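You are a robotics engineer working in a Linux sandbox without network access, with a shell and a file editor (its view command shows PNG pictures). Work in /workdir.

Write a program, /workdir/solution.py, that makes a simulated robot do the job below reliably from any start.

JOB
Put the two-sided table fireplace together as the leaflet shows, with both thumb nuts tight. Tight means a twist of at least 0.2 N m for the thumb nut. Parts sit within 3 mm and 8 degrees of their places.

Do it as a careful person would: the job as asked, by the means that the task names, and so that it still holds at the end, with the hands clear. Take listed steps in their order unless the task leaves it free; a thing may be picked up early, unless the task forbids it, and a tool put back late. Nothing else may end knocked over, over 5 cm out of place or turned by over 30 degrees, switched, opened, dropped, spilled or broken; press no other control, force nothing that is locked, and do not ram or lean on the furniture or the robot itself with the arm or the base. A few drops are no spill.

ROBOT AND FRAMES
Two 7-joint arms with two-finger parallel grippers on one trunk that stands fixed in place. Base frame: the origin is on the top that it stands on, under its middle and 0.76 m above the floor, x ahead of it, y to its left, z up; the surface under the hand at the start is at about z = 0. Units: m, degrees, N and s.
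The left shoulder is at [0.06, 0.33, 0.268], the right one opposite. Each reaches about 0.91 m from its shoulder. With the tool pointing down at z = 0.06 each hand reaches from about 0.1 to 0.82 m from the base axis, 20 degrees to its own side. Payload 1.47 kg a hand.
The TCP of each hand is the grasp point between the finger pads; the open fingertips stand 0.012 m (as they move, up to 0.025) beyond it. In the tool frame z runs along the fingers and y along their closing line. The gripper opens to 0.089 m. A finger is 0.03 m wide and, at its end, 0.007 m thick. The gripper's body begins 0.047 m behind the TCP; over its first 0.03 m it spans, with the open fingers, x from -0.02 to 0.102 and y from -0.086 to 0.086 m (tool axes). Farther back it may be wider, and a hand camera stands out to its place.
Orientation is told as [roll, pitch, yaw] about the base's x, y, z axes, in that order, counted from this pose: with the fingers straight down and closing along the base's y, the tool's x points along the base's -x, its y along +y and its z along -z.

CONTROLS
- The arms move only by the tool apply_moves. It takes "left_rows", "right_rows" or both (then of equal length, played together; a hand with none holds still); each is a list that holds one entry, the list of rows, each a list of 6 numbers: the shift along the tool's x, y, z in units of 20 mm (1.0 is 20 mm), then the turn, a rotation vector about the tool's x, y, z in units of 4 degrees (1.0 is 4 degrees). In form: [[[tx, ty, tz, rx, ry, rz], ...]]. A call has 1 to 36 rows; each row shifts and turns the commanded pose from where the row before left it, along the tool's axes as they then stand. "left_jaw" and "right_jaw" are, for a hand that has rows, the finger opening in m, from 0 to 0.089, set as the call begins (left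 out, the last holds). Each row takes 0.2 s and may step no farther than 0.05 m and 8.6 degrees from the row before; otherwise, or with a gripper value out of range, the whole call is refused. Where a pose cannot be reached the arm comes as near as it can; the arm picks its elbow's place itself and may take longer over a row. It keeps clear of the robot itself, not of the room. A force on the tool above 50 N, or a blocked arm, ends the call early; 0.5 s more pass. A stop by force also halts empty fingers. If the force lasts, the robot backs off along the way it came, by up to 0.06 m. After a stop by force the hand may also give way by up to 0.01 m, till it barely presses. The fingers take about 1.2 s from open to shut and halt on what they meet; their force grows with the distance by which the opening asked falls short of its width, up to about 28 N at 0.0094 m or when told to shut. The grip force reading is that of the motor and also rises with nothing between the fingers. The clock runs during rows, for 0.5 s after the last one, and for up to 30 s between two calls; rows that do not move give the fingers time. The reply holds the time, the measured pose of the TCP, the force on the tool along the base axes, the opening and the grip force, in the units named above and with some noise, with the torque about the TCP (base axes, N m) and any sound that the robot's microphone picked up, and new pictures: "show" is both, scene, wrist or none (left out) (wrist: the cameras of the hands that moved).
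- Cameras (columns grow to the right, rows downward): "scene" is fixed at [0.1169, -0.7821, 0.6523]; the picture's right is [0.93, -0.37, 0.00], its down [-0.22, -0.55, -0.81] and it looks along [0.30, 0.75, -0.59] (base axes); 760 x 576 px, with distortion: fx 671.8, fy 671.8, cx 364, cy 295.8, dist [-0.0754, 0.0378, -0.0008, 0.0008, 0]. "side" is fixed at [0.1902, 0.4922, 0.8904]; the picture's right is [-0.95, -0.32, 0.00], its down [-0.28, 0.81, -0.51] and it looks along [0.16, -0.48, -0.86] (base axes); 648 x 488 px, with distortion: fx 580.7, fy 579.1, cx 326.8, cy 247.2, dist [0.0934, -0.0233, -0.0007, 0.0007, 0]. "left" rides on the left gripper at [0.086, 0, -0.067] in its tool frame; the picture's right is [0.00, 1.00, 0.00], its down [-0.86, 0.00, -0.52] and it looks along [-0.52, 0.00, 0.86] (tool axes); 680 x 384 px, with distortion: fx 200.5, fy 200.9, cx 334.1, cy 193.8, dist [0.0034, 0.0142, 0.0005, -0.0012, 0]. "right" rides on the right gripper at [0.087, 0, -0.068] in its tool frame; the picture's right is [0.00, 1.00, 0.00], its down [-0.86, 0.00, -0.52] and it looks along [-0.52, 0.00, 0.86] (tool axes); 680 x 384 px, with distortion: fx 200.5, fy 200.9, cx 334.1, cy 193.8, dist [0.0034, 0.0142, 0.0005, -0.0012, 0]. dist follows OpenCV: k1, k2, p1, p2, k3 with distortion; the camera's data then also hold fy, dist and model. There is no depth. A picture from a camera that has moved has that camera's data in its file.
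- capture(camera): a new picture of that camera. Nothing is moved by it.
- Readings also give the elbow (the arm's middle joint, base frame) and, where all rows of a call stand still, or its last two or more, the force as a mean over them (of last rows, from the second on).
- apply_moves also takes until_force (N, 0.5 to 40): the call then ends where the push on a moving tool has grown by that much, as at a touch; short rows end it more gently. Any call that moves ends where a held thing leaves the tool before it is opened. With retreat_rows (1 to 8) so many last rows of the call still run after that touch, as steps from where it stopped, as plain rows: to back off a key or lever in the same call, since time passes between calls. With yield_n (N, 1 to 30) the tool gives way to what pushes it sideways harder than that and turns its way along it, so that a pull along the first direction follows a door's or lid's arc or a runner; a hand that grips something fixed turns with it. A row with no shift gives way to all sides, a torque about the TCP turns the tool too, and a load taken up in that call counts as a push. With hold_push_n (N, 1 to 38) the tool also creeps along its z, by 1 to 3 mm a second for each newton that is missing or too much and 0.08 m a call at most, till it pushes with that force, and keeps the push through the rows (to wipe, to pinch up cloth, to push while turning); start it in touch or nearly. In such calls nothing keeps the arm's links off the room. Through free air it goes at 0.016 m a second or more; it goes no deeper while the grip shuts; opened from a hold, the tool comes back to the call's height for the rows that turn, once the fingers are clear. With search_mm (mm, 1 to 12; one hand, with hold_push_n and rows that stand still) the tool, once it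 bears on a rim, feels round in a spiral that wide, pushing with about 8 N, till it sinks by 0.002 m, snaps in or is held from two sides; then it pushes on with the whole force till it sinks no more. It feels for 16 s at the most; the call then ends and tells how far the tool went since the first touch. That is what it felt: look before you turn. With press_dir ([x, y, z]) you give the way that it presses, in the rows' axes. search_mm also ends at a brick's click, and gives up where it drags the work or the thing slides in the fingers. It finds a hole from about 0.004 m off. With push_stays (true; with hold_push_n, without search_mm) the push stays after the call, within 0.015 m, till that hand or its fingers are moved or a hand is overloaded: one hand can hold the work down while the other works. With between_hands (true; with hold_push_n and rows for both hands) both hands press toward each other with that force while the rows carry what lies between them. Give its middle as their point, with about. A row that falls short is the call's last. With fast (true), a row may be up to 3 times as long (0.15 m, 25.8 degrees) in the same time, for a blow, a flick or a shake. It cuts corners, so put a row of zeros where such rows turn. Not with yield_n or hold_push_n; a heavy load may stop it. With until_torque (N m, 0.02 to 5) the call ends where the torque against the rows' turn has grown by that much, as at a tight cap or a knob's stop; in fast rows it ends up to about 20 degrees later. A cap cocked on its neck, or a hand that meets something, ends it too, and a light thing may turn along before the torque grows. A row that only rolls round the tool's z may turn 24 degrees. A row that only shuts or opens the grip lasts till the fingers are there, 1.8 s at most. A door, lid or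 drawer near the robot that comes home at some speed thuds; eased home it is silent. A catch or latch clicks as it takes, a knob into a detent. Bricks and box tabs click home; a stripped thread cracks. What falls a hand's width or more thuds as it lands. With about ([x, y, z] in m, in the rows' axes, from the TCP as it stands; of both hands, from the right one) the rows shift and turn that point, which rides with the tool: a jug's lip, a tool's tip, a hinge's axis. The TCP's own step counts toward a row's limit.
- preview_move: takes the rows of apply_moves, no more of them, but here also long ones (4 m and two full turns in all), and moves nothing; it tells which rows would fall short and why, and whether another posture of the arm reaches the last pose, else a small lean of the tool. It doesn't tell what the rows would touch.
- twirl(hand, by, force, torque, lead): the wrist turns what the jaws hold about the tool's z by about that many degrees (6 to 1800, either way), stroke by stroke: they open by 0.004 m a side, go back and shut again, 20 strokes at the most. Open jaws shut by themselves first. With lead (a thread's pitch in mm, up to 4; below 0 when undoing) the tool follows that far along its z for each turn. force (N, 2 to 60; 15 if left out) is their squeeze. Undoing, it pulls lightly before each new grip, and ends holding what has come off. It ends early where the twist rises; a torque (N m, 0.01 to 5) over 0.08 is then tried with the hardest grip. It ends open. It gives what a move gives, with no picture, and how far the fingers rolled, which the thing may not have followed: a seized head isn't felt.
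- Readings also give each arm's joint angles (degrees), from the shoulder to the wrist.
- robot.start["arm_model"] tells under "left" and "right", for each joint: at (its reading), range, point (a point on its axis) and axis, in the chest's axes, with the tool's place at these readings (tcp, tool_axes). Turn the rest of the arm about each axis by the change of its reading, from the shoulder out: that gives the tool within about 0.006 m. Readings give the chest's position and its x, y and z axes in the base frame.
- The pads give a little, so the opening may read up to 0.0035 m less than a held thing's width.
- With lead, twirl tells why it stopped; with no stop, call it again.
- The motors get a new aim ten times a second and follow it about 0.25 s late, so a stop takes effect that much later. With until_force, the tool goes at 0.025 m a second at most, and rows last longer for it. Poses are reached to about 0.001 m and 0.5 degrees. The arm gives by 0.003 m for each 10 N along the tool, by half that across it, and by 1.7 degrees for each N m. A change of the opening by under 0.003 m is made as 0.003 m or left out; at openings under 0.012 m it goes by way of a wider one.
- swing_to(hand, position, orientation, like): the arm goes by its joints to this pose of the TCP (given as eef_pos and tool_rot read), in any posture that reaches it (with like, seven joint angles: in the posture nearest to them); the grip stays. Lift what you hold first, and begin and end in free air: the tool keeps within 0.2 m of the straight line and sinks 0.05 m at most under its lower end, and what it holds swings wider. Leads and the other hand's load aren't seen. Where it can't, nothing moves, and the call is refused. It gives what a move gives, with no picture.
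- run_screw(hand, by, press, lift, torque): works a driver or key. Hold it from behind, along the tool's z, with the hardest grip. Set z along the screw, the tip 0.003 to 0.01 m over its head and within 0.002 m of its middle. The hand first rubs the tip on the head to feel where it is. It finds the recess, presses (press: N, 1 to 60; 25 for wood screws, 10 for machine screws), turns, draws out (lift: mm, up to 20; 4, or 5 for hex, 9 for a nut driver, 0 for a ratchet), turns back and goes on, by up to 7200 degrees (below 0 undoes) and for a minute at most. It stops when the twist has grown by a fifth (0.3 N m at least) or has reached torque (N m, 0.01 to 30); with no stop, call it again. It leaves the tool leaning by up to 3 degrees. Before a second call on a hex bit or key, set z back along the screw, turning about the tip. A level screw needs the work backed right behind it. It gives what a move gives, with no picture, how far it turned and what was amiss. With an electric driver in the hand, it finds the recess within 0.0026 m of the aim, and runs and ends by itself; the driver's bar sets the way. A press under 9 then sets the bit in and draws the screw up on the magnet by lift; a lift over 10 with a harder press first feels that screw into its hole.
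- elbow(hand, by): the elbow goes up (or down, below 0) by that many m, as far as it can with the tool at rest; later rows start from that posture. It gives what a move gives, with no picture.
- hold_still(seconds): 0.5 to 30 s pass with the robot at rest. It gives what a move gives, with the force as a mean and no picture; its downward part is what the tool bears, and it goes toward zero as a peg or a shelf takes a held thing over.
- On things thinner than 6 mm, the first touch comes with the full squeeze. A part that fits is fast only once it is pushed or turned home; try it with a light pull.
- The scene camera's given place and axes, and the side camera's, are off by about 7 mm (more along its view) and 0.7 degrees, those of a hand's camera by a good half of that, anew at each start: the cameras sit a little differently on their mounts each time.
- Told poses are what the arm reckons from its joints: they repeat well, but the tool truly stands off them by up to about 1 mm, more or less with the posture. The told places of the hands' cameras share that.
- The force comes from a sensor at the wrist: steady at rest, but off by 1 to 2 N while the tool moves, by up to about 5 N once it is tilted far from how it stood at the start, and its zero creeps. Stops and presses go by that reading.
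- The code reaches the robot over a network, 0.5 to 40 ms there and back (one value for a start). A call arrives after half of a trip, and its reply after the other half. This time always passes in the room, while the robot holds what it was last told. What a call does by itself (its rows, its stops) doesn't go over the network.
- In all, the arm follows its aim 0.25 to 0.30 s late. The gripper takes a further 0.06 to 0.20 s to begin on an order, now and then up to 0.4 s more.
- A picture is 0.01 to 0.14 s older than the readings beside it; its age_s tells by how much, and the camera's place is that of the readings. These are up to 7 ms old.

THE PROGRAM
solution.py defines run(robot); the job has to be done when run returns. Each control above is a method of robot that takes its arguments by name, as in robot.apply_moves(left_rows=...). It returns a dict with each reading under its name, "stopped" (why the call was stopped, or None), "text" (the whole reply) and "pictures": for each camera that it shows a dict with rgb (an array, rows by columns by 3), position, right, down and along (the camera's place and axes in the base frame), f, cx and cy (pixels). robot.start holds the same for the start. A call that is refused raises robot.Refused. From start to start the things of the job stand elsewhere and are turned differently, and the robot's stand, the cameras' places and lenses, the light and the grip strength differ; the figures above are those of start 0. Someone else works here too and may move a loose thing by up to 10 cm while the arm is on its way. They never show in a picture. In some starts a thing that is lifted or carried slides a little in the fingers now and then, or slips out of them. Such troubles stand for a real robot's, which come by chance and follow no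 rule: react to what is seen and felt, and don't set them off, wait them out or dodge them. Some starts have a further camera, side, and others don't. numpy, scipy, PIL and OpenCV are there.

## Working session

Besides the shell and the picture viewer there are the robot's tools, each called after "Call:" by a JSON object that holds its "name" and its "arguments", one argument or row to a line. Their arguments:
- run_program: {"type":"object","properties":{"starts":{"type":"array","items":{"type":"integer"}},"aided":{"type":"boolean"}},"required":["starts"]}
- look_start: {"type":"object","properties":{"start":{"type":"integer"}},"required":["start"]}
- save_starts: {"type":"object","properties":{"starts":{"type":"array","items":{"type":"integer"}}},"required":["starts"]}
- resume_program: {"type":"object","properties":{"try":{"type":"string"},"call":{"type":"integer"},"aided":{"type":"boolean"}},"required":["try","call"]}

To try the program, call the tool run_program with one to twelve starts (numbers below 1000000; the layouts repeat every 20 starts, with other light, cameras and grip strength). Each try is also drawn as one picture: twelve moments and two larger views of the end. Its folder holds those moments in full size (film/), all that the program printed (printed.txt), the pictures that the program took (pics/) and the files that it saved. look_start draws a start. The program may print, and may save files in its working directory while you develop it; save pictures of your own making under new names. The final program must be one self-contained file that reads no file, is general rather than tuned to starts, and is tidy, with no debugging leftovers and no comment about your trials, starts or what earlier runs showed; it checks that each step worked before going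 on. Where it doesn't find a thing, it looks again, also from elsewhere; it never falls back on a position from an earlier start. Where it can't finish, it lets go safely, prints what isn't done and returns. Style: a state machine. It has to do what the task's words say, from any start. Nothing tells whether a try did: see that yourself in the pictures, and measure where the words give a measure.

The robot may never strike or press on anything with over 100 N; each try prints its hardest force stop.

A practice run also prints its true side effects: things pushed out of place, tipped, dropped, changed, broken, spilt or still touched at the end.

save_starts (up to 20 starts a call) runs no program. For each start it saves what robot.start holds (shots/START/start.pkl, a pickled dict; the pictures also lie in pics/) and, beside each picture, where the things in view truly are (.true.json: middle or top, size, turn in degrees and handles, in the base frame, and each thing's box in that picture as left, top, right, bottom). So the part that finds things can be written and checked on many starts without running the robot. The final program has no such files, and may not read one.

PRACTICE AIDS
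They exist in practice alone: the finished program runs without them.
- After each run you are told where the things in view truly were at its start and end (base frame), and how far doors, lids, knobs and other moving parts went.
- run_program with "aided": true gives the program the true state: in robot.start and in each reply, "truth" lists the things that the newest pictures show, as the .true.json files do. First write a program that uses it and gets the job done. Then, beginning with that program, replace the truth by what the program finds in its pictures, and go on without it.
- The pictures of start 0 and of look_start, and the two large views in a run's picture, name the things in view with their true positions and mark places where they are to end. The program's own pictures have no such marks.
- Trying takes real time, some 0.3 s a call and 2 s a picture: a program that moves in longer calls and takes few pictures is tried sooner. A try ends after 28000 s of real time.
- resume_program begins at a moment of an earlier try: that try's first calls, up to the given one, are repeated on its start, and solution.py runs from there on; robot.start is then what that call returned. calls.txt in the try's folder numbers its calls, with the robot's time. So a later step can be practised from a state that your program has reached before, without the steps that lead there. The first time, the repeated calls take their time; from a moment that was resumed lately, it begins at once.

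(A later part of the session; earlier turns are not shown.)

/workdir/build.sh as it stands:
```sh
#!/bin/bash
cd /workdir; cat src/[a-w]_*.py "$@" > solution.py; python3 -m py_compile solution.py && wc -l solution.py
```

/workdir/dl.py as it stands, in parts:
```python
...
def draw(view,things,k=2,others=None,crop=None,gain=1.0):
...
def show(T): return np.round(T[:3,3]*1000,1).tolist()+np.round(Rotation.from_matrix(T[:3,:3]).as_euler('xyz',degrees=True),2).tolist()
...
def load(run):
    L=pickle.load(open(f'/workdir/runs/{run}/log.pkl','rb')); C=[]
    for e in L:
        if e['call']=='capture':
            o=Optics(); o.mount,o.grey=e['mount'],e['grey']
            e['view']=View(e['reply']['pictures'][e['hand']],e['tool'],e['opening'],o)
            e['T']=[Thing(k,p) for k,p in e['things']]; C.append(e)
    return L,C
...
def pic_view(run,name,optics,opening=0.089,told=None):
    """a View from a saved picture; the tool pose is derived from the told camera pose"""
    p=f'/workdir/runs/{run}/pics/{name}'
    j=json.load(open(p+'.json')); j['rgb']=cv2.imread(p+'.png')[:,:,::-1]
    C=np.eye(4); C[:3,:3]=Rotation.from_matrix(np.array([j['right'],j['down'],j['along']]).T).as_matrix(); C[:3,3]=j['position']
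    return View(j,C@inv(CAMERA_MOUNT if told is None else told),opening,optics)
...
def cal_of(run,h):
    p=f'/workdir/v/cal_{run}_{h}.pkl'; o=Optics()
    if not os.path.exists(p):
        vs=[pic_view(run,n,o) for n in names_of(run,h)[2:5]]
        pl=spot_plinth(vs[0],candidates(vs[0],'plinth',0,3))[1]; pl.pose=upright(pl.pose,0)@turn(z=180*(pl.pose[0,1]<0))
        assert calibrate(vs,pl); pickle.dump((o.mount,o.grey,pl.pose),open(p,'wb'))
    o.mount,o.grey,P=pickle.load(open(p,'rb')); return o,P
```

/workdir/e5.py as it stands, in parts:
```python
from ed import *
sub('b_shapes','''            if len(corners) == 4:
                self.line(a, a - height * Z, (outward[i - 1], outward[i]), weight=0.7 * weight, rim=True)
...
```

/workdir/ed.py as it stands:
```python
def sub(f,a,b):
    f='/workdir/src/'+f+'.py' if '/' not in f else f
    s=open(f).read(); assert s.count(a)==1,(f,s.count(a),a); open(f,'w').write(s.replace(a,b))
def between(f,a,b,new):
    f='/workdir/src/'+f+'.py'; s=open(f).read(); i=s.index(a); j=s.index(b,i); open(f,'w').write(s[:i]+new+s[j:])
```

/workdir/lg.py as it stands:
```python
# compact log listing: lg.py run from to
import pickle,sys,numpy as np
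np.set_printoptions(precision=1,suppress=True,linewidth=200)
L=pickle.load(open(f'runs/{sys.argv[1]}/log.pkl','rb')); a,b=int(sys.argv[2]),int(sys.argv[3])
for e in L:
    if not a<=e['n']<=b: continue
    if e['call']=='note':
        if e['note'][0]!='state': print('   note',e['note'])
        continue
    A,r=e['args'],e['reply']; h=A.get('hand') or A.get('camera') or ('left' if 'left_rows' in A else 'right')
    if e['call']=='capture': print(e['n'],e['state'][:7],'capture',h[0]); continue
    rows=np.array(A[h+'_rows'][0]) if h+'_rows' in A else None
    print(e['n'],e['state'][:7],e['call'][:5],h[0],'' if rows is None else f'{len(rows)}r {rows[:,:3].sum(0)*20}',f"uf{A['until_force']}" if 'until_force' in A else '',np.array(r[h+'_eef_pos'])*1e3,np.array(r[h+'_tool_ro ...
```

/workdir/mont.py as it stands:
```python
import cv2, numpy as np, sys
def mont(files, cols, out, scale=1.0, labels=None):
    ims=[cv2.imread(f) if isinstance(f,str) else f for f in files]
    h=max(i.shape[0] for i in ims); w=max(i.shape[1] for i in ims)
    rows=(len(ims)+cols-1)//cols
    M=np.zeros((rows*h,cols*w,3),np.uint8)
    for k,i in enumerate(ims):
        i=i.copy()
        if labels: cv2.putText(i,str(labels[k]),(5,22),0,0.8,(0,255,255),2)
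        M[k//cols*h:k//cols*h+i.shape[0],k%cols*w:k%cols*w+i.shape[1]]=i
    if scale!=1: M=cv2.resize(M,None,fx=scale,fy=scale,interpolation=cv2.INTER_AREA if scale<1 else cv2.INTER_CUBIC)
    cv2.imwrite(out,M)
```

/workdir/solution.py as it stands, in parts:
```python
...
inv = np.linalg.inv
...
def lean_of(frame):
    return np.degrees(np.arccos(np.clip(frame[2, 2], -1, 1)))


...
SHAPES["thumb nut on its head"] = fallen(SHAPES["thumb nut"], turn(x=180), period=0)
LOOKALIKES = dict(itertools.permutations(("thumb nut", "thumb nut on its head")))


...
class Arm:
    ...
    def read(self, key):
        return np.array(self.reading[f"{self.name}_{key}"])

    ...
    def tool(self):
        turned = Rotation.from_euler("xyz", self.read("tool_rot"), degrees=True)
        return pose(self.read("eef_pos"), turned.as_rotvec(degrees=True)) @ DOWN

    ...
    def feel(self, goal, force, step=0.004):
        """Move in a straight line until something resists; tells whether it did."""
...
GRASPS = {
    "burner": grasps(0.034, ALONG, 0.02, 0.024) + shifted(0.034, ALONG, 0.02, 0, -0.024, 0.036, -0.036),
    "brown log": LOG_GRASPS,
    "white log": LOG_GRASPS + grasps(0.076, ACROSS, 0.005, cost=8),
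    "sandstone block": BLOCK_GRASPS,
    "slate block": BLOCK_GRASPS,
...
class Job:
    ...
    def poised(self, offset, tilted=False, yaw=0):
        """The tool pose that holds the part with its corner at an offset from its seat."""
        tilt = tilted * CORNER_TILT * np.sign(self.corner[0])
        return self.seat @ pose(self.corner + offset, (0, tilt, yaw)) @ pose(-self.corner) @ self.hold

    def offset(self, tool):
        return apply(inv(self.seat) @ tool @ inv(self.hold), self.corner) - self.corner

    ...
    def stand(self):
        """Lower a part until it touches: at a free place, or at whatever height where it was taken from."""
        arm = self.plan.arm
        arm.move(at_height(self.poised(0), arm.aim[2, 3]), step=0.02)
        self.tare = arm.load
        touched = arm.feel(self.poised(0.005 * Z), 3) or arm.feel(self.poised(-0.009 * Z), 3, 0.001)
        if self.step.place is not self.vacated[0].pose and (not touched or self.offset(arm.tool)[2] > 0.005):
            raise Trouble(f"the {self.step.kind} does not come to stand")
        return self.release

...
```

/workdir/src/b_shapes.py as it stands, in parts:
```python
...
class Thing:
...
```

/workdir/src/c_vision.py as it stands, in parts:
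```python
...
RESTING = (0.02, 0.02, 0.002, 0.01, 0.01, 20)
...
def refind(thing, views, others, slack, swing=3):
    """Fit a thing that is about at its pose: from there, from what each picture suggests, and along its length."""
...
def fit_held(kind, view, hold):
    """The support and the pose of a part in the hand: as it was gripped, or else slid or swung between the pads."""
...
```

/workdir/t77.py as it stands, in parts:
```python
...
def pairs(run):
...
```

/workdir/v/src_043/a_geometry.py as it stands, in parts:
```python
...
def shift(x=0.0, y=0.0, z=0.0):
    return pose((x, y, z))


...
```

Call:
{"name": "resume_program", "arguments": {
  "try": "046_start63",
  "call": 528
}}

```text
start 63: the program ran to its end; ended at 1327 s after 133 calls; force stops 0; side effects: none; picture: runs/048_start63/film.png
truly, at the start (base frame, m): burner middle [0.458, 0.183, 0.035], turned -88.0 degrees; brown log middle [0.516, 0.183, 0.014], turned -92.0 degrees; white log middle [0.295, -0.27, 0.014], turned 0.0 degrees; sandstone block middle [0.26, 0.231, 0.023], turned -2.0 degrees; sandstone block middle [0.4, 0.135, 0.023], turned -1.0 degrees; slate block middle [0.26, 0.135, 0.023], turned 0.0 degrees; slate block middle [0.33, 0.231, 0.023], turned 1.0 degrees; sandstone block middle [0.4, 0.231, 0.023], turned 2.0 degrees; sandstone block middle [0.329, 0.115, 0.023], turned -41.0 degrees; glass pane middle [0.465, -0.265, 0.066], turned 0.0 degrees; glass pane middle [0.465, -0.307, 0.066], turned 0.0 degrees; fireplace hood middle [0.39, -0.405, 0.029], turned 0.0 degrees; thumb nut middle [0.291, -0.329, 0.013], turned -80.0 degrees; thumb nut middle [0.357, -0.315, 0.013], turned 84.0 degrees; fireplace plinth middle [0.42, -0.085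, 0.078], turned -90.0 degrees; kettle lid middle [0.534, 0.396, 0.215], turned to -0.0 degrees (shut 0.0, open 82.0)
truly, at the end (base frame, m): burner middle [0.42, -0.085, 0.05], turned -90.0 degrees; brown log middle [0.42, -0.085, 0.059], turned -90.0 degrees; sandstone block middle [0.42, 0.015, 0.054], turned 90.0 degrees; slate block middle [0.42, -0.185, 0.09], turned 90.0 degrees; slate block middle [0.42, 0.015, 0.09], turned 90.0 degrees; sandstone block middle [0.42, -0.184, 0.054], turned 90.0 degrees; sandstone block middle [0.421, -0.185, 0.126], turned 90.0 degrees; glass pane middle [0.383, -0.085, 0.081], turned 90.0 degrees; glass pane middle [0.46, -0.085, 0.081], turned 90.0 degrees; fireplace hood middle [0.42, -0.086, 0.168], turned -90.0 degrees; thumb nut middle [0.42, -0.185, 0.156], turned -33.0 degrees; thumb nut middle [0.42, 0.015, 0.162], turned -63.0 degrees; fireplace plinth middle [0.42, -0.085, 0.078], turned -90.0 degrees; fireplace parts tray middle [0.39, 0.183, 0.006], turned -90.0 degrees; leaflet middle [0.659, -0.106, 0.133], turned -90.0 degrees; fireplace parts tray middle [0.39, -0.352, 0.012], turned -90.0 degrees
truly, parts that move: kettle lid turns from 0 (shut) to 82 (open) degrees: -0 at the start, -0 to -0 on the way, -0 at the end
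528 survey; 542 choose; [('thumb nut', [375.6, -370.7, 3.0, 0.0, -0.0, 16.2])]
542 approach; approach: the thumb nut does not lie as it was seen
551 recover; 553 survey; 591 choose; [('thumb nut on its head', [376.0, -370.1, 6.5, 0.0, -0.0, 2.9])]
591 approach; 599 grasp; 602 carry; 605 align; 607 stand; [1.6, -3.0, -1.1, 0.0, -0.0, -0.0] [-78.9 214.9  79.4]; stand: the thumb nut on its head does not come to stand
609 recover; 610 carry; 612 align; 614 stand; [2.3, -4.0, -1.4, -0.0, -0.0, -0.0] [-78.6 214.7  79. ]; 616 release; [2.3, -4.0, -1.4, -0.0, -0.0, -0.0] [-1.3  3.8  4.8]; 617 verify; 619 review; 622 survey; 636 choose; [('thumb nut', [282.9, -123.0, 4.7, -0.0, -0.0, 0.9])]
636 approach; 643 grasp; 646 carry; 649 align; 655 start_thread; 660 release; [-0.6, 0.8, -1.5, -0.0, -0.0, 0.0] [-0.2 -0.3  7.1]; 661 tighten;
```

```bash
cd /workdir && python lg.py 048_start63 594 620 | cut -c1-170; cat > t86.py <<'E'
from dl import *
L,C=load('048_start63'); ims=[]
for i,e in enumerate(C):
    if 591<e['n']<616:
        v=e['view']; k='thumb nut on its head'
        if e['hold'] is None: n=Thing(k,shift(.376,-.3705,.005)); m=refind(n,[v],[],RESTING)
        else: m,f=fit_held(k,v,e['hold']); n=Thing(k,f)
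        print(e['n'],m,show(n.pose)); ims.append(draw(v,[n],4,[],330))
cv2.imwrite('v/a.png',np.hstack(ims))
E
python t86.py
```

```text
594 approac hold_ r   [ 373.5 -363.6  241.9] [  0.  -34.2 -67.2] F [-0.3 -0.3  0.5] w 34.1  
595 approac capture r
596 approac apply r 1r [-0.1 -0.3  0. ]  [ 373.5 -363.6  241.8] [ -0.1 -34.2 -67.2] F [-0.3  0.   0.3] w 37.9  
597 approac apply r 35r [102.8   0.  152.5] uf4 [ 373.9 -365.5   57.8] [  0.  -34.2 -67.2] F [-0.3 -0.1  0.7] w 37.9  
598 approac hold_ r   [ 373.6 -365.6   57.8] [  0.  -34.2 -67.2] F [-0.4 -0.3  0.6] w 37.9  
599 approac capture r
600 grasp apply r 1r [-0.7  0.1  0.5]  [ 374.7 -366.9   58. ] [  0.  -34.2 -67.2] F [-0.2 -0.1  0.7] w 37.9  
601 grasp apply r 8r [12.7  0.  18.8] uf3 [ 374.2 -366.4   35.3] [  0.  -34.2 -67.2] F [-0.3  0.   0.6] w 37.9  
602 grasp apply r 1r [0. 0. 0.]  [ 374.4 -366.4   35.4] [  0.  -34.2 -67.2] F [0.2 0.  0.9] w 25.9  
603 carry apply r 4r [-11.2   0.  -16.6]  [ 373.9 -366.5   54.9] [  0.  -34.2 -67.2] F [-0.2 -0.2  0.1] w 25.9 [119.1 -44.1 275.5] 
604 carry apply r 6r [-118.5    0.  -175.7]  [ 373.6 -366.9  267.2] [ -0.1 -34.1 -67.2] F [-0.1 -0.2  0. ] w 25.9 [ 50.1 144.3 345. ] 
605 carry swing r   [ 278.9 -111.1  266.8] [ -0.1  37.  -90.1] F [ 0.4  0.2 -0.3] w 25.9 [-77.6 212.9  78.1] 
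606 align hold_ r   [ 278.8 -111.   267.6] [  0.   37.  -90.1] F [ 0.5  0.4 -0.3] w 25.9 [-77.9 213.6  78.3] 
607 align capture r
608 stand apply r 1r [0.4 0.4 0.3]  [ 279.9 -111.2  267.4] [  0.   37.  -90.1] F [ 0.3  0.3 -0.2] w 25.9 [-77.8 215.   79.5] 
609 stand apply r 35r [-148.5   -0.   189.2] uf3 [ 279.8 -114.3   29.8] [  0.   37.1 -90.1] F [0.3 0.3 0.6] w 25.9 [-0.7  3.   5.1] the force on the tool changed 
610 recover apply r 35r [ 130.3    0.  -172.9] uf12 [ 279.7 -114.3  244.7] [  0.   37.  -90.1] F [ 0.3  0.2 -0.3] w 25.9 [-70.3 193.8  75. ] 
611 carry apply r 5r [ 12.   0. -16.]  [ 279.1 -113.9  264.1] [  0.   37.  -90.2] F [ 0.4  0.2 -0.3] w 25.9 [-77.1 211.   81. ] 
612 carry swing r   [ 279.4 -110.8  266.1] [  0.   36.9 -90.1] F [ 0.2  0.5 -0.2] w 25.9 [-77.8 213.8  78.7] 
613 align hold_ r   [ 279.4 -110.9  266. ] [ -0.1  36.9 -90.1] F [0.3 0.4 0. ] w 25.9 [-77.8 213.6  78.8] 
614 align capture r
615 stand apply r 1r [-0.1  0.4 -0.1]  [ 279.4 -110.9  266. ] [ -0.1  36.9 -90.1] F [ 0.3  0.2 -0.1] w 25.9 [-78.6 214.7  79. ] 
616 stand apply r 35r [-148.6    0.   189.3] uf3 [ 279.9 -113.9   29.4] [  0.   37.1 -90.1] F [ 0.6 -0.1  0.9] w 25.9 [-1.3  3.8  4.8] the force on the tool changed 
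617 release apply r 1r [0. 0. 0.]  [ 279.9 -113.9   29.3] [  0.   37.1 -90.1] F [0.3 0.2 0.3] w 34.1  
618 verify apply r 11r [  0.   0. -40.] uf4 [ 279.6 -138.1   60.8] [  0.   37.1 -90.1] F [0.1 0.1 0.2] w 34.1  
619 verify apply r 5r [ 108.7    0.  -144.3]  [ 279.7 -139.5  241.7] [  0.1  36.8 -90.2] F [0.2 0.2 0.5] w 34.1  
620 review swing r   [443.1 -49.6 242. ] [ -0.1  -0.2 -10.2] F [-0.1 -0.3  0.4] w 34.1  
595 0.8017457864358651 [375.9, -370.8, 5.1, -0.0, -0.0, -2.59]
599 0.7603199952055788 [376.8, -371.4, 5.1, -0.0, 0.0, 4.49]
607 0.6310372365065847 [278.4, -84.4, 254.8, 69.88, 18.87, -6.85]
614 0.6366829999798032 [278.6, -84.2, 254.4, 69.77, 18.94, -6.83]
```

View /workdir/v/a.png

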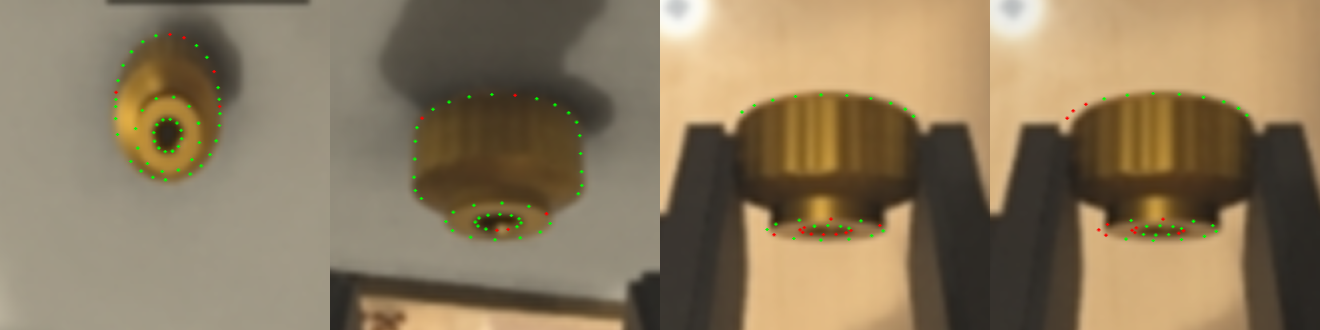

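```bash
cd /workdir && python - <<'E'
from ed import *
sub('f_job','arm.feel(self.poised(0.005 * Z), 3) or','arm.feel(self.poised(0.009 * Z), 3) or')
sub('f_job','self.offset(arm.tool)[2] > 0.005):','self.offset(arm.tool)[2] > 0.009):')
sub('b_shapes','''LOOKALIKES = dict(itertools.permutations(("thumb nut", "thumb nut on its head")))
''','''
# These can only be told apart from close by.
LOOKALIKES = {"thumb nut": "thumb nut on its head", "thumb nut on its head": "thumb nut"}
''')
E
./build.sh && awk 'length>120' solution.py; python - <<'E'
import ast,re,collections
s=open('/workdir/solution.py').read(); t=ast.parse(s); w=collections.Counter(re.findall(r'\w+',s))
names=[n.name for n in ast.walk(t) if isinstance(n,(ast.FunctionDef,ast.ClassDef))]+[n.id for n in ast.walk(t) if isinstance(n,ast.Name) and isinstance(n.ctx,ast.Store)]
print('unused',{n for n in names if w[n]<2}); print(re.findall(r'.*(?:open\(|pickle|truth|print\().*',s))
E
cat > t87.py <<'E'
from t77 import *
for run in sys.argv[1:]:
    for h,st,a,b,w,H,mk in pairs(run):
        if st<12: continue
        o,P=cal_of(run,h); v=pic_view(run,a,o,w); g=min(GRASPS['thumb nut'],key=lambda g:lean_of(v.tool@inv(g.hold)))
        m,f=fit_held('thumb nut',v,g.hold); print(run,a,round(mk,2),round(m,2),((f-H[0])[:3,3]*1000).round(1))
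E
export OMP_NUM_THREADS=1 OPENBLAS_NUM_THREADS=1; cat t49.py | head -30; python t87.py 042_start45 042_start46 042_start48 041_start39 041_start42 041_start44 039_start35 039_start36 039_start38
```

```text
1824 solution.py
unused set()
['            print(f"{state.__name__}: {trouble}")', '        print("Not done: " + ", ".join(left) if left else "The fireplace is put together and both nuts are tight.")']
# regression of first surveys: t49.py runs...
src=open('t48.py').read().replace("if __name__=='__main__'","if 0"); exec(src)
for run in sys.argv[1:]:
    S=pickle.load(open(f'runs/{run}/snaps.pkl','rb')); n=min(S); old=[Thing(k[1],k[2]) for k in S[n]['d']['loose']]
    j,left=replay(run,0,n)
    bad=[(t.kind,show(t.pose)[:2]) for t in j.loose if not any(t.kind==o.kind and distance(t.pose,o.pose)<.004 for o in old)]
    print(run,len(old),len(j.loose),'left',left,bad,dict(j.missing()),flush=True)
042_start45 551_right 0.81 0.87 [0. 0. 0.]
042_start45 592_right 0.86 0.85 [-0.1  0.1  0.1]
042_start46 515_right 0.75 0.83 [-0.2  0.2  0.2]
042_start46 556_right 0.79 0.77 [-0.4  0.2  0.5]
042_start48 528_right 0.83 0.87 [0. 0. 0.]
042_start48 569_right 0.8 0.85 [0. 0. 0.]
041_start39 558_right 0.8 0.87 [0. 0. 0.]
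041_start39 636_left 0.82 0.8 [0. 0. 0.]
041_start42 664_right 0.81 0.85 [-0.3  0.3  0.4]
041_start42 741_left 0.81 0.8 [0. 0. 0.]
041_start44 625_right 0.82 0.85 [-0.3  0.3  0.4]
041_start44 688_right 0.81 0.82 [-0.6  0.3  0.6]
039_start35 601_right 0.82 0.86 [-0.4  0.4  0.5]
039_start35 667_right 0.87 0.83 [0. 0. 0.]
039_start36 521_right 0.82 0.86 [0. 0. 0.]
039_start36 562_right 0.82 0.79 [-0.2  0.1  0.2]
039_start38 508_right 0.8 0.89 [-0.2  0.2  0.2]
039_start38 550_right 0.77 0.77 [ 0.  0. -0.]
```

```bash
cd /workdir && cp solution.py v/final_049.py && cp -r src v/src_049 && wc -l solution.py && python -c "import ast;ast.parse(open('solution.py').read());print('ok')" && ls v && diff <(cat v/final_043.py) solution.py | head -300
```

```text
1824 solution.py
ok
V.pkl
a.png
a.txt
b.png
b.txt
c.png
cal33.pkl
cal34.pkl
cal_039_start33_left.pkl
cal_039_start33_right.pkl
cal_039_start34_left.pkl
cal_039_start34_right.pkl
cal_039_start35_left.pkl
cal_039_start35_right.pkl
cal_039_start36_left.pkl
cal_039_start36_right.pkl
cal_039_start38_left.pkl
cal_039_start38_right.pkl
cal_041_start39_left.pkl
cal_041_start39_right.pkl
cal_041_start41_left.pkl
cal_041_start41_right.pkl
cal_041_start42_left.pkl
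cal_041_start42_right.pkl
cal_041_start43_left.pkl
cal_041_start43_right.pkl
cal_041_start44_left.pkl
cal_041_start44_right.pkl
cal_042_start45_left.pkl
cal_042_start45_right.pkl
cal_042_start46_left.pkl
cal_042_start46_right.pkl
cal_042_start48_left.pkl
cal_042_start48_right.pkl
cal_043_start47_right.pkl
cal_043_start49_right.pkl
cal_043_start56_left.pkl
cal_043_start56_right.pkl
cal_043_start60_left.pkl
cal_043_start60_right.pkl
cal_043_start63_left.pkl
cal_043_start63_right.pkl
cams.pkl
cams2.pkl
final_039.py
final_041.py
final_042.py
final_043.py
final_049.py
m.png
m2.png
mounts.pkl
o1.txt
o2.txt
oldcal
opt007.pkl
pairs_039_start34.pkl
pairs_039_start35.pkl
pairs_039_start36.pkl
pairs_039_start38.pkl
pairs_041_start39.pkl
pairs_041_start41.pkl
pairs_041_start42.pkl
pairs_041_start43.pkl
pairs_041_start44.pkl
pairs_042_start45.pkl
pairs_042_start46.pkl
pairs_042_start48.pkl
plinths.pkl
s1.png
s10.png
s11.png
s12.png
s17.png
s5.png
src_027
src_035
src_039
src_041
src_042
src_043
src_049
src_before_fallen
t74a.txt
t74b.txt
t75.txt
t77a.txt
t77b.txt
t7_0.txt
t7_0b.txt
t7_1.txt
t7_5.txt
186,187c186
<             if len(corners) == 4:
<                 self.line(a, a - height * Z, (outward[i - 1], outward[i]), weight=0.7 * weight, rim=True)
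---
>             self.line(a, a - height * Z, (outward[i - 1], outward[i]), weight=0.7 * weight, rim=True)
315,316c314,316
<     shape.hole(circle(0.0035, NUT_HEIGHT), weight=3)
<     shape.rod(0, 0.0132, 0.007, NUT_HEIGHT - 0.001)
---
>     shape.hole(circle(0.0035, NUT_HEIGHT), weight=3, through=True)
>     for a, b in sides(circle(0.008, 0)):
>         shape.line(a, b, (-Z, unit(unit(a + b) - Z)))
318c318
<     shape.solid = np.vstack([circle(0.0128, z) for z in span(0.008, 4) + NUT_HEIGHT / 2] + [shape.solid])
---
>     shape.solid = np.vstack([circle(0.0128, z) for z in (0.005, 0.01, NUT_HEIGHT)] + [shape.solid])
373a374,378
> SHAPES["thumb nut on its side"] = fallen(SHAPES["thumb nut"], turn(x=90), period=360)
> SHAPES["thumb nut on its head"] = fallen(SHAPES["thumb nut"], turn(x=180), period=0)
> 
> # These can only be told apart from close by.
> LOOKALIKES = {"thumb nut": "thumb nut on its head", "thumb nut on its head": "thumb nut"}
649c654
<     slack, enough = (HANGING, 0.55) if kind in ("glass pane", "thumb nut") else (IN_HAND, 0.75)
---
>     slack, enough = (HANGING, 0.55) if role_of(kind) in ("glass pane", "thumb nut") else (IN_HAND, 0.75)
1102a1108,1112
>     side, head = "thumb nut on its side", "thumb nut on its head"
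>     angles[side], GRASPS[side], RELAY_GRASPS[side] = 58, astride(0.026, 0.009), leaning(0.026, ACROSS, 0.007, 0)
>     angles[head], RELAY_GRASPS[head] = 71, RELAY_GRASPS["thumb nut"]
>     GRASPS[head] = [grasp for way in (1, -1)
>                     for grasp in grasps(0.026, range(10, 360, 20), 0.01, -0.007 * way, 34 * way)]
1314c1324
<         yaws = range(90, 90 + max(SHAPES[kind].period, 1), 90)
---
>         yaws = range(90, 90 + SHAPES[kind].period, 90) or ALONG
1517a1528
>         """See that the part lies where and how it is thought to; a round one keeps the yaw that was planned."""
1519,1523c1530,1534
<         mark = refind(part, views, self.scenery, RESTING)
<         if len(views) > 1 and part.pose[2, 3] < 2 * TRAY_FLOOR:
<             floor = TRAY_FLOOR * (part.pose[2, 3] > TRAY_FLOOR / 2)
<             fit(part, views, self.scenery, LEVEL, prior=upright(part.pose, floor))
<         if mark < 0.35 + 0.1 * len(views) or support(part, views[-1:], self.scenery)[0] < SURE:
---
>         planned, others = part.pose, [thing for thing in self.scenery if thing is not part]
>         mark, needed = refind(part, views, others, RESTING), 0.35 + 0.1 * len(views)
>         if len(views) > 1 and part.kind in LOOKALIKES:
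>             needed = max(needed, refind(Thing(LOOKALIKES[part.kind], planned), views, others, RESTING))
>         if mark < needed or support(part, views[-1:], others)[0] < SURE:
1525c1536,1540
<             raise Trouble(f"the {part.kind} is not where it was seen")
---
>             raise Trouble(f"the {part.kind} does not lie as it was seen")
>         if len(views) > 1 and part.pose[2, 3] < 2 * TRAY_FLOOR:
>             fit(part, views, others, LEVEL, prior=upright(part.pose, TRAY_FLOOR * (part.pose[2, 3] > TRAY_FLOOR / 2)))
>         if not part.shape.period:
>             part.pose[:3, :3] = planned[:3, :3]
1543c1558
<         if arm.feel(take, 3, 0.003) and arm.tool[2, 3] > take[2, 3] + 0.003:
---
>         if arm.feel(take, 3, 0.003) and arm.tool[2, 3] > take[2, 3] + 0.003 + 0.0001 * lean_of(take @ DOWN):
1595,1596c1610,1611
<         touched = arm.feel(self.poised(0.005 * Z), 3) or arm.feel(self.poised(-0.009 * Z), 3, 0.001)
<         if self.step.place is not self.vacated[0].pose and (not touched or self.offset(arm.tool)[2] > 0.005):
---
>         touched = arm.feel(self.poised(0.009 * Z), 3) or arm.feel(self.poised(-0.009 * Z), 3, 0.001)
>         if self.step.place is not self.vacated[0].pose and (not touched or self.offset(arm.tool)[2] > 0.009):
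1633c1648
<                 arm.move(self.poised(self.offset(arm.aim) - 0.0002 * along))
---
>                 arm.move(self.poised(self.offset(arm.aim) - 0.005 * self.hold[2, 3] * along))
```

Call:
{"name": "run_program", "arguments": {
  "starts": [80,61,62,64,65]
}}

```text
start 80: the program ran to its end; ended at 1340 s after 557 calls; force stops 0; side effects: none; picture: runs/049_start80/film.png
truly, at the start (base frame, m): burner middle [0.458, 0.233, 0.035], turned -88.0 degrees; brown log middle [0.516, 0.233, 0.014], turned -92.0 degrees; white log middle [0.294, -0.213, 0.014], turned -1.0 degrees; sandstone block middle [0.26, 0.281, 0.023], turned -2.0 degrees; sandstone block middle [0.4, 0.185, 0.023], turned -1.0 degrees; slate block middle [0.26, 0.185, 0.023], turned 0.0 degrees; slate block middle [0.33, 0.281, 0.023], turned 1.0 degrees; sandstone block middle [0.4, 0.281, 0.023], turned 2.0 degrees; sandstone block middle [0.33, 0.185, 0.023], turned 3.0 degrees; glass pane middle [0.464, -0.211, 0.066], turned -1.0 degrees; glass pane middle [0.464, -0.253, 0.066], turned -1.0 degrees; fireplace hood middle [0.388, -0.349, 0.029], turned -1.0 degrees; thumb nut middle [0.29, -0.259, 0.013], turned 3.0 degrees; thumb nut middle [0.365, -0.213, 0.013], turned -73.0 degrees; kettle lid middle [0.534, 0.446, 0.215], turned to -0.0 degrees (shut 0.0, open 82.0); fireplace plinth middle [0.42, -0.035, 0.078], turned -90.0 degrees
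truly, at the end (base frame, m): burner middle [0.42, -0.035, 0.05], turned -90.0 degrees; brown log middle [0.42, -0.035, 0.059], turned -90.0 degrees; white log middle [0.42, -0.035, 0.077], turned 90.0 degrees; sandstone block middle [0.42, 0.065, 0.126], turned 90.0 degrees; sandstone block middle [0.42, -0.135, 0.126], turned -89.0 degrees; slate block middle [0.42, -0.134, 0.09], turned 90.0 degrees; slate block middle [0.42, 0.065, 0.09], turned 90.0 degrees; sandstone block middle [0.42, 0.065, 0.054], turned 90.0 degrees; sandstone block middle [0.419, -0.135, 0.054], turned -90.0 degrees; glass pane middle [0.38, -0.035, 0.081], turned -90.0 degrees; glass pane middle [0.46, -0.034, 0.081], turned -90.0 degrees; fireplace hood middle [0.421, -0.036, 0.168], turned -90.0 degrees; thumb nut middle [0.42, -0.135, 0.156], turned 138.0 degrees; thumb nut middle [0.42, 0.065, 0.156], turned 147.0 degrees; kettle lid middle [0.534, 0.446, 0.215], turned to -0.0 degrees (shut 0.0, open 82.0); water jug middle [0.29, 0.52, 0.105], turned 110.0 degrees
truly, parts that move: kettle lid turns from 0 (shut) to 82 (open) degrees: -0 at the start, -0 to -0 on the way, -0 at the end
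The fireplace is put together and both nuts are tight.

start 61: the program ran to its end; ended at 1521 s after 608 calls; force stops 0; side effects: none; picture: runs/049_start61/film.png
truly, at the start (base frame, m): burner middle [0.391, 0.175, 0.035], turned -89.0 degrees; brown log middle [0.449, 0.174, 0.014], turned -93.0 degrees; white log middle [0.169, -0.232, 0.009], turned 39.0 degrees; sandstone block middle [0.194, 0.225, 0.023], turned -3.0 degrees; sandstone block middle [0.333, 0.127, 0.023], turned -2.0 degrees; slate block middle [0.194, 0.152, 0.023], turned 4.0 degrees; slate block middle [0.264, 0.205, 0.023], turned -151.0 degrees; sandstone block middle [0.334, 0.223, 0.023], turned 1.0 degrees; sandstone block middle [0.263, 0.128, 0.023], turned 2.0 degrees; glass pane middle [0.415, -0.265, 0.066], turned 0.0 degrees; glass pane middle [0.415, -0.307, 0.066], turned 0.0 degrees; fireplace hood middle [0.34, -0.405, 0.029], turned 0.0 degrees; thumb nut middle [0.258, -0.296, 0.013], turned 1.0 degrees; thumb nut middle [0.3, -0.307, 0.013], turned 175.0 degrees; kettle lid middle [0.484, 0.396, 0.215], turned to -0.0 degrees (shut 0.0, open 82.0); fireplace parts tray middle [0.324, 0.175, 0.006], turned -91.0 degrees
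truly, at the end (base frame, m): burner middle [0.37, -0.085, 0.05], turned -90.0 degrees; brown log middle [0.369, -0.085, 0.059], turned 90.0 degrees; white log middle [0.37, -0.085, 0.077], turned 90.0 degrees; sandstone block middle [0.37, 0.015, 0.126], turned -90.0 degrees; sandstone block middle [0.37, -0.185, 0.054], turned 90.0 degrees; slate block middle [0.37, -0.185, 0.09], turned 90.0 degrees; slate block middle [0.37, 0.015, 0.09], turned -90.0 degrees; sandstone block middle [0.37, 0.015, 0.054], turned 90.0 degrees; sandstone block middle [0.371, -0.184, 0.126], turned 90.0 degrees; glass pane middle [0.33, -0.085, 0.081], turned 90.0 degrees; glass pane middle [0.41, -0.084, 0.081], turned 90.0 degrees; fireplace hood middle [0.369, -0.086, 0.168], turned -90.0 degrees; thumb nut middle [0.37, 0.015, 0.156], turned -144.0 degrees; thumb nut middle [0.37, -0.185, 0.156], turned -68.0 degrees; kettle lid middle [0.484, 0.396, 0.215], turned to -0.0 degrees (shut 0.0, open 82.0); kettle middle [0.457, 0.404, 0.114], turned 165.0 degrees
truly, parts that move: kettle lid turns from 0 (shut) to 82 (open) degrees: -0 at the start, -0 to -0 on the way, -0 at the end
approach: the brown log does not lie as it was seen
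The fireplace is put together and both nuts are tight.

start 62: the program ran to its end; ended at 1415 s after 595 calls; force stops 1, the hardest at 50 N; side effects: none; picture: runs/049_start62/film.png
truly, at the start (base frame, m): burner middle [0.403, 0.227, 0.035], turned -89.0 degrees; brown log middle [0.461, 0.225, 0.014], turned -93.0 degrees; white log middle [0.245, -0.22, 0.014], turned 0.0 degrees; sandstone block middle [0.206, 0.279, 0.023], turned -3.0 degrees; sandstone block middle [0.343, 0.205, 0.023], turned 86.0 degrees; slate block middle [0.204, 0.183, 0.023], turned -1.0 degrees; slate block middle [0.276, 0.277, 0.023], turned 0.0 degrees; sandstone block middle [0.346, 0.276, 0.023], turned 1.0 degrees; sandstone block middle [0.274, 0.181, 0.023], turned 2.0 degrees; glass pane middle [0.415, -0.215, 0.066], turned 0.0 degrees; glass pane middle [0.415, -0.257, 0.066], turned 0.0 degrees; fireplace hood middle [0.34, -0.355, 0.029], turned 0.0 degrees; thumb nut middle [0.203, -0.279, 0.013], turned 112.0 degrees; thumb nut middle [0.278, -0.257, 0.013], turned -97.0 degrees; kettle lid middle [0.484, 0.446, 0.215], turned to -0.0 degrees (shut 0.0, open 82.0); leaflet middle [0.617, -0.036, 0.133], turned -91.0 degrees
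truly, at the end (base frame, m): burner middle [0.368, -0.035, 0.05], turned -90.0 degrees; brown log middle [0.368, -0.035, 0.059], turned -89.0 degrees; white log middle [0.369, -0.036, 0.077], turned -90.0 degrees; sandstone block middle [0.367, 0.065, 0.126], turned 90.0 degrees; sandstone block middle [0.367, 0.065, 0.054], turned -89.0 degrees; slate block middle [0.367, 0.066, 0.09], turned 91.0 degrees; slate block middle [0.369, -0.134, 0.09], turned 90.0 degrees; sandstone block middle [0.369, -0.135, 0.054], turned 91.0 degrees; sandstone block middle [0.369, -0.135, 0.126], turned 90.0 degrees; glass pane middle [0.328, -0.034, 0.081], turned -90.0 degrees; glass pane middle [0.408, -0.034, 0.081], turned -89.0 degrees; fireplace hood middle [0.368, -0.034, 0.168], turned -90.0 degrees; thumb nut middle [0.367, 0.066, 0.156], turned 144.0 degrees; thumb nut middle [0.369, -0.134, 0.156], turned 7.0 degrees; kettle lid middle [0.484, 0.446, 0.215], turned to -0.0 degrees (shut 0.0, open 82.0); water jug middle [0.24, 0.52, 0.105], turned 110.0 degrees
truly, parts that move: kettle lid turns from 0 (shut) to 82 (open) degrees: -0 at the start, -0 to -0 on the way, -0 at the end
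The fireplace is put together and both nuts are tight.

start 64: the program ran to its end; ended at 1361 s after 576 calls; force stops 0; side effects: none; picture: runs/049_start64/film.png
truly, at the start (base frame, m): burner middle [0.406, 0.253, 0.035], turned 91.0 degrees; brown log middle [0.466, 0.233, 0.014], turned -92.0 degrees; white log middle [0.245, -0.22, 0.014], turned 0.0 degrees; sandstone block middle [0.21, 0.281, 0.023], turned -2.0 degrees; sandstone block middle [0.35, 0.185, 0.023], turned -1.0 degrees; slate block middle [0.21, 0.185, 0.023], turned 0.0 degrees; slate block middle [0.28, 0.281, 0.023], turned 1.0 degrees; sandstone block middle [0.35, 0.281, 0.023], turned 2.0 degrees; sandstone block middle [0.281, 0.197, 0.023], turned 0.0 degrees; glass pane middle [0.415, -0.216, 0.066], turned 0.0 degrees; glass pane middle [0.415, -0.258, 0.066], turned 0.0 degrees; fireplace hood middle [0.34, -0.355, 0.029], turned 0.0 degrees; thumb nut middle [0.212, -0.269, 0.013], turned 90.0 degrees; thumb nut middle [0.282, -0.269, 0.013], turned 90.0 degrees; kettle lid middle [0.484, 0.446, 0.215], turned to -0.0 degrees (shut 0.0, open 82.0); fireplace parts tray middle [0.34, 0.233, 0.006], turned -90.0 degrees
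truly, at the end (base frame, m): burner middle [0.37, -0.035, 0.05], turned 90.0 degrees; brown log middle [0.37, -0.035, 0.059], turned -90.0 degrees; white log middle [0.371, -0.036, 0.077], turned -90.0 degrees; sandstone block middle [0.37, 0.065, 0.126], turned 90.0 degrees; sandstone block middle [0.369, 0.065, 0.054], turned 90.0 degrees; slate block middle [0.37, 0.066, 0.09], turned 90.0 degrees; slate block middle [0.371, -0.135, 0.09], turned 90.0 degrees; sandstone block middle [0.37, -0.135, 0.054], turned 90.0 degrees; sandstone block middle [0.37, -0.135, 0.126], turned 90.0 degrees; glass pane middle [0.41, -0.034, 0.081], turned -90.0 degrees; glass pane middle [0.33, -0.034, 0.081], turned -90.0 degrees; fireplace hood middle [0.371, -0.036, 0.168], turned -90.0 degrees; thumb nut middle [0.37, 0.065, 0.156], turned 136.0 degrees; thumb nut middle [0.37, -0.135, 0.156], turned 73.0 degrees; kettle lid middle [0.484, 0.446, 0.215], turned to -0.0 degrees (shut 0.0, open 82.0); water jug middle [0.24, 0.52, 0.105], turned 110.0 degrees
truly, parts that move: kettle lid turns from 0 (shut) to 82 (open) degrees: -0 at the start, -0 to -0 on the way, -0 at the end
The fireplace is put together and both nuts are tight.

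start 65: the program ran to its end; ended at 1210 s after 530 calls; force stops 0; side effects: none; picture: runs/049_start65/film.png
truly, at the start (base frame, m): burner middle [0.422, 0.192, 0.035], turned 79.0 degrees; brown log middle [0.477, 0.173, 0.014], turned -92.0 degrees; white log middle [0.295, -0.27, 0.014], turned 0.0 degrees; sandstone block middle [0.221, 0.223, 0.023], turned -2.0 degrees; sandstone block middle [0.36, 0.126, 0.023], turned -1.0 degrees; slate block middle [0.22, 0.127, 0.023], turned 0.0 degrees; slate block middle [0.291, 0.222, 0.023], turned 1.0 degrees; sandstone block middle [0.361, 0.222, 0.023], turned 2.0 degrees; sandstone block middle [0.293, 0.145, 0.023], turned -101.0 degrees; glass pane middle [0.465, -0.265, 0.066], turned 0.0 degrees; glass pane middle [0.465, -0.307, 0.066], turned 0.0 degrees; fireplace hood middle [0.39, -0.405, 0.029], turned 0.0 degrees; thumb nut middle [0.262, -0.319, 0.013], turned 90.0 degrees; thumb nut middle [0.363, -0.315, 0.013], turned 154.0 degrees; fireplace plinth middle [0.42, -0.085, 0.078], turned -90.0 degrees; fireplace parts tray middle [0.351, 0.174, 0.006], turned -90.0 degrees
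truly, at the end (base frame, m): burner middle [0.42, -0.085, 0.05], turned 90.0 degrees; brown log middle [0.42, -0.085, 0.059], turned -90.0 degrees; white log middle [0.42, -0.085, 0.077], turned -90.0 degrees; sandstone block middle [0.42, 0.015, 0.126], turned -90.0 degrees; sandstone block middle [0.421, -0.185, 0.126], turned 90.0 degrees; slate block middle [0.421, -0.184, 0.09], turned 90.0 degrees; slate block middle [0.42, 0.015, 0.09], turned 90.0 degrees; sandstone block middle [0.42, -0.184, 0.054], turned 90.0 degrees; sandstone block middle [0.421, 0.015, 0.054], turned -90.0 degrees; glass pane middle [0.38, -0.084, 0.081], turned 90.0 degrees; glass pane middle [0.463, -0.084, 0.081], turned 90.0 degrees; fireplace hood middle [0.42, -0.086, 0.168], turned -90.0 degrees; thumb nut middle [0.42, 0.015, 0.156], turned -166.0 degrees; thumb nut middle [0.42, -0.185, 0.156], turned -156.0 degrees; kettle lid middle [0.534, 0.396, 0.215], turned to -0.0 degrees (shut 0.0, open 82.0); water jug middle [0.29, 0.47, 0.105], turned 110.0 degrees
truly, parts that move: kettle lid turns from 0 (shut) to 82 (open) degrees: -0 at the start, -0 to -0 on the way, -0 at the end
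The fireplace is put together and both nuts are tight.
```

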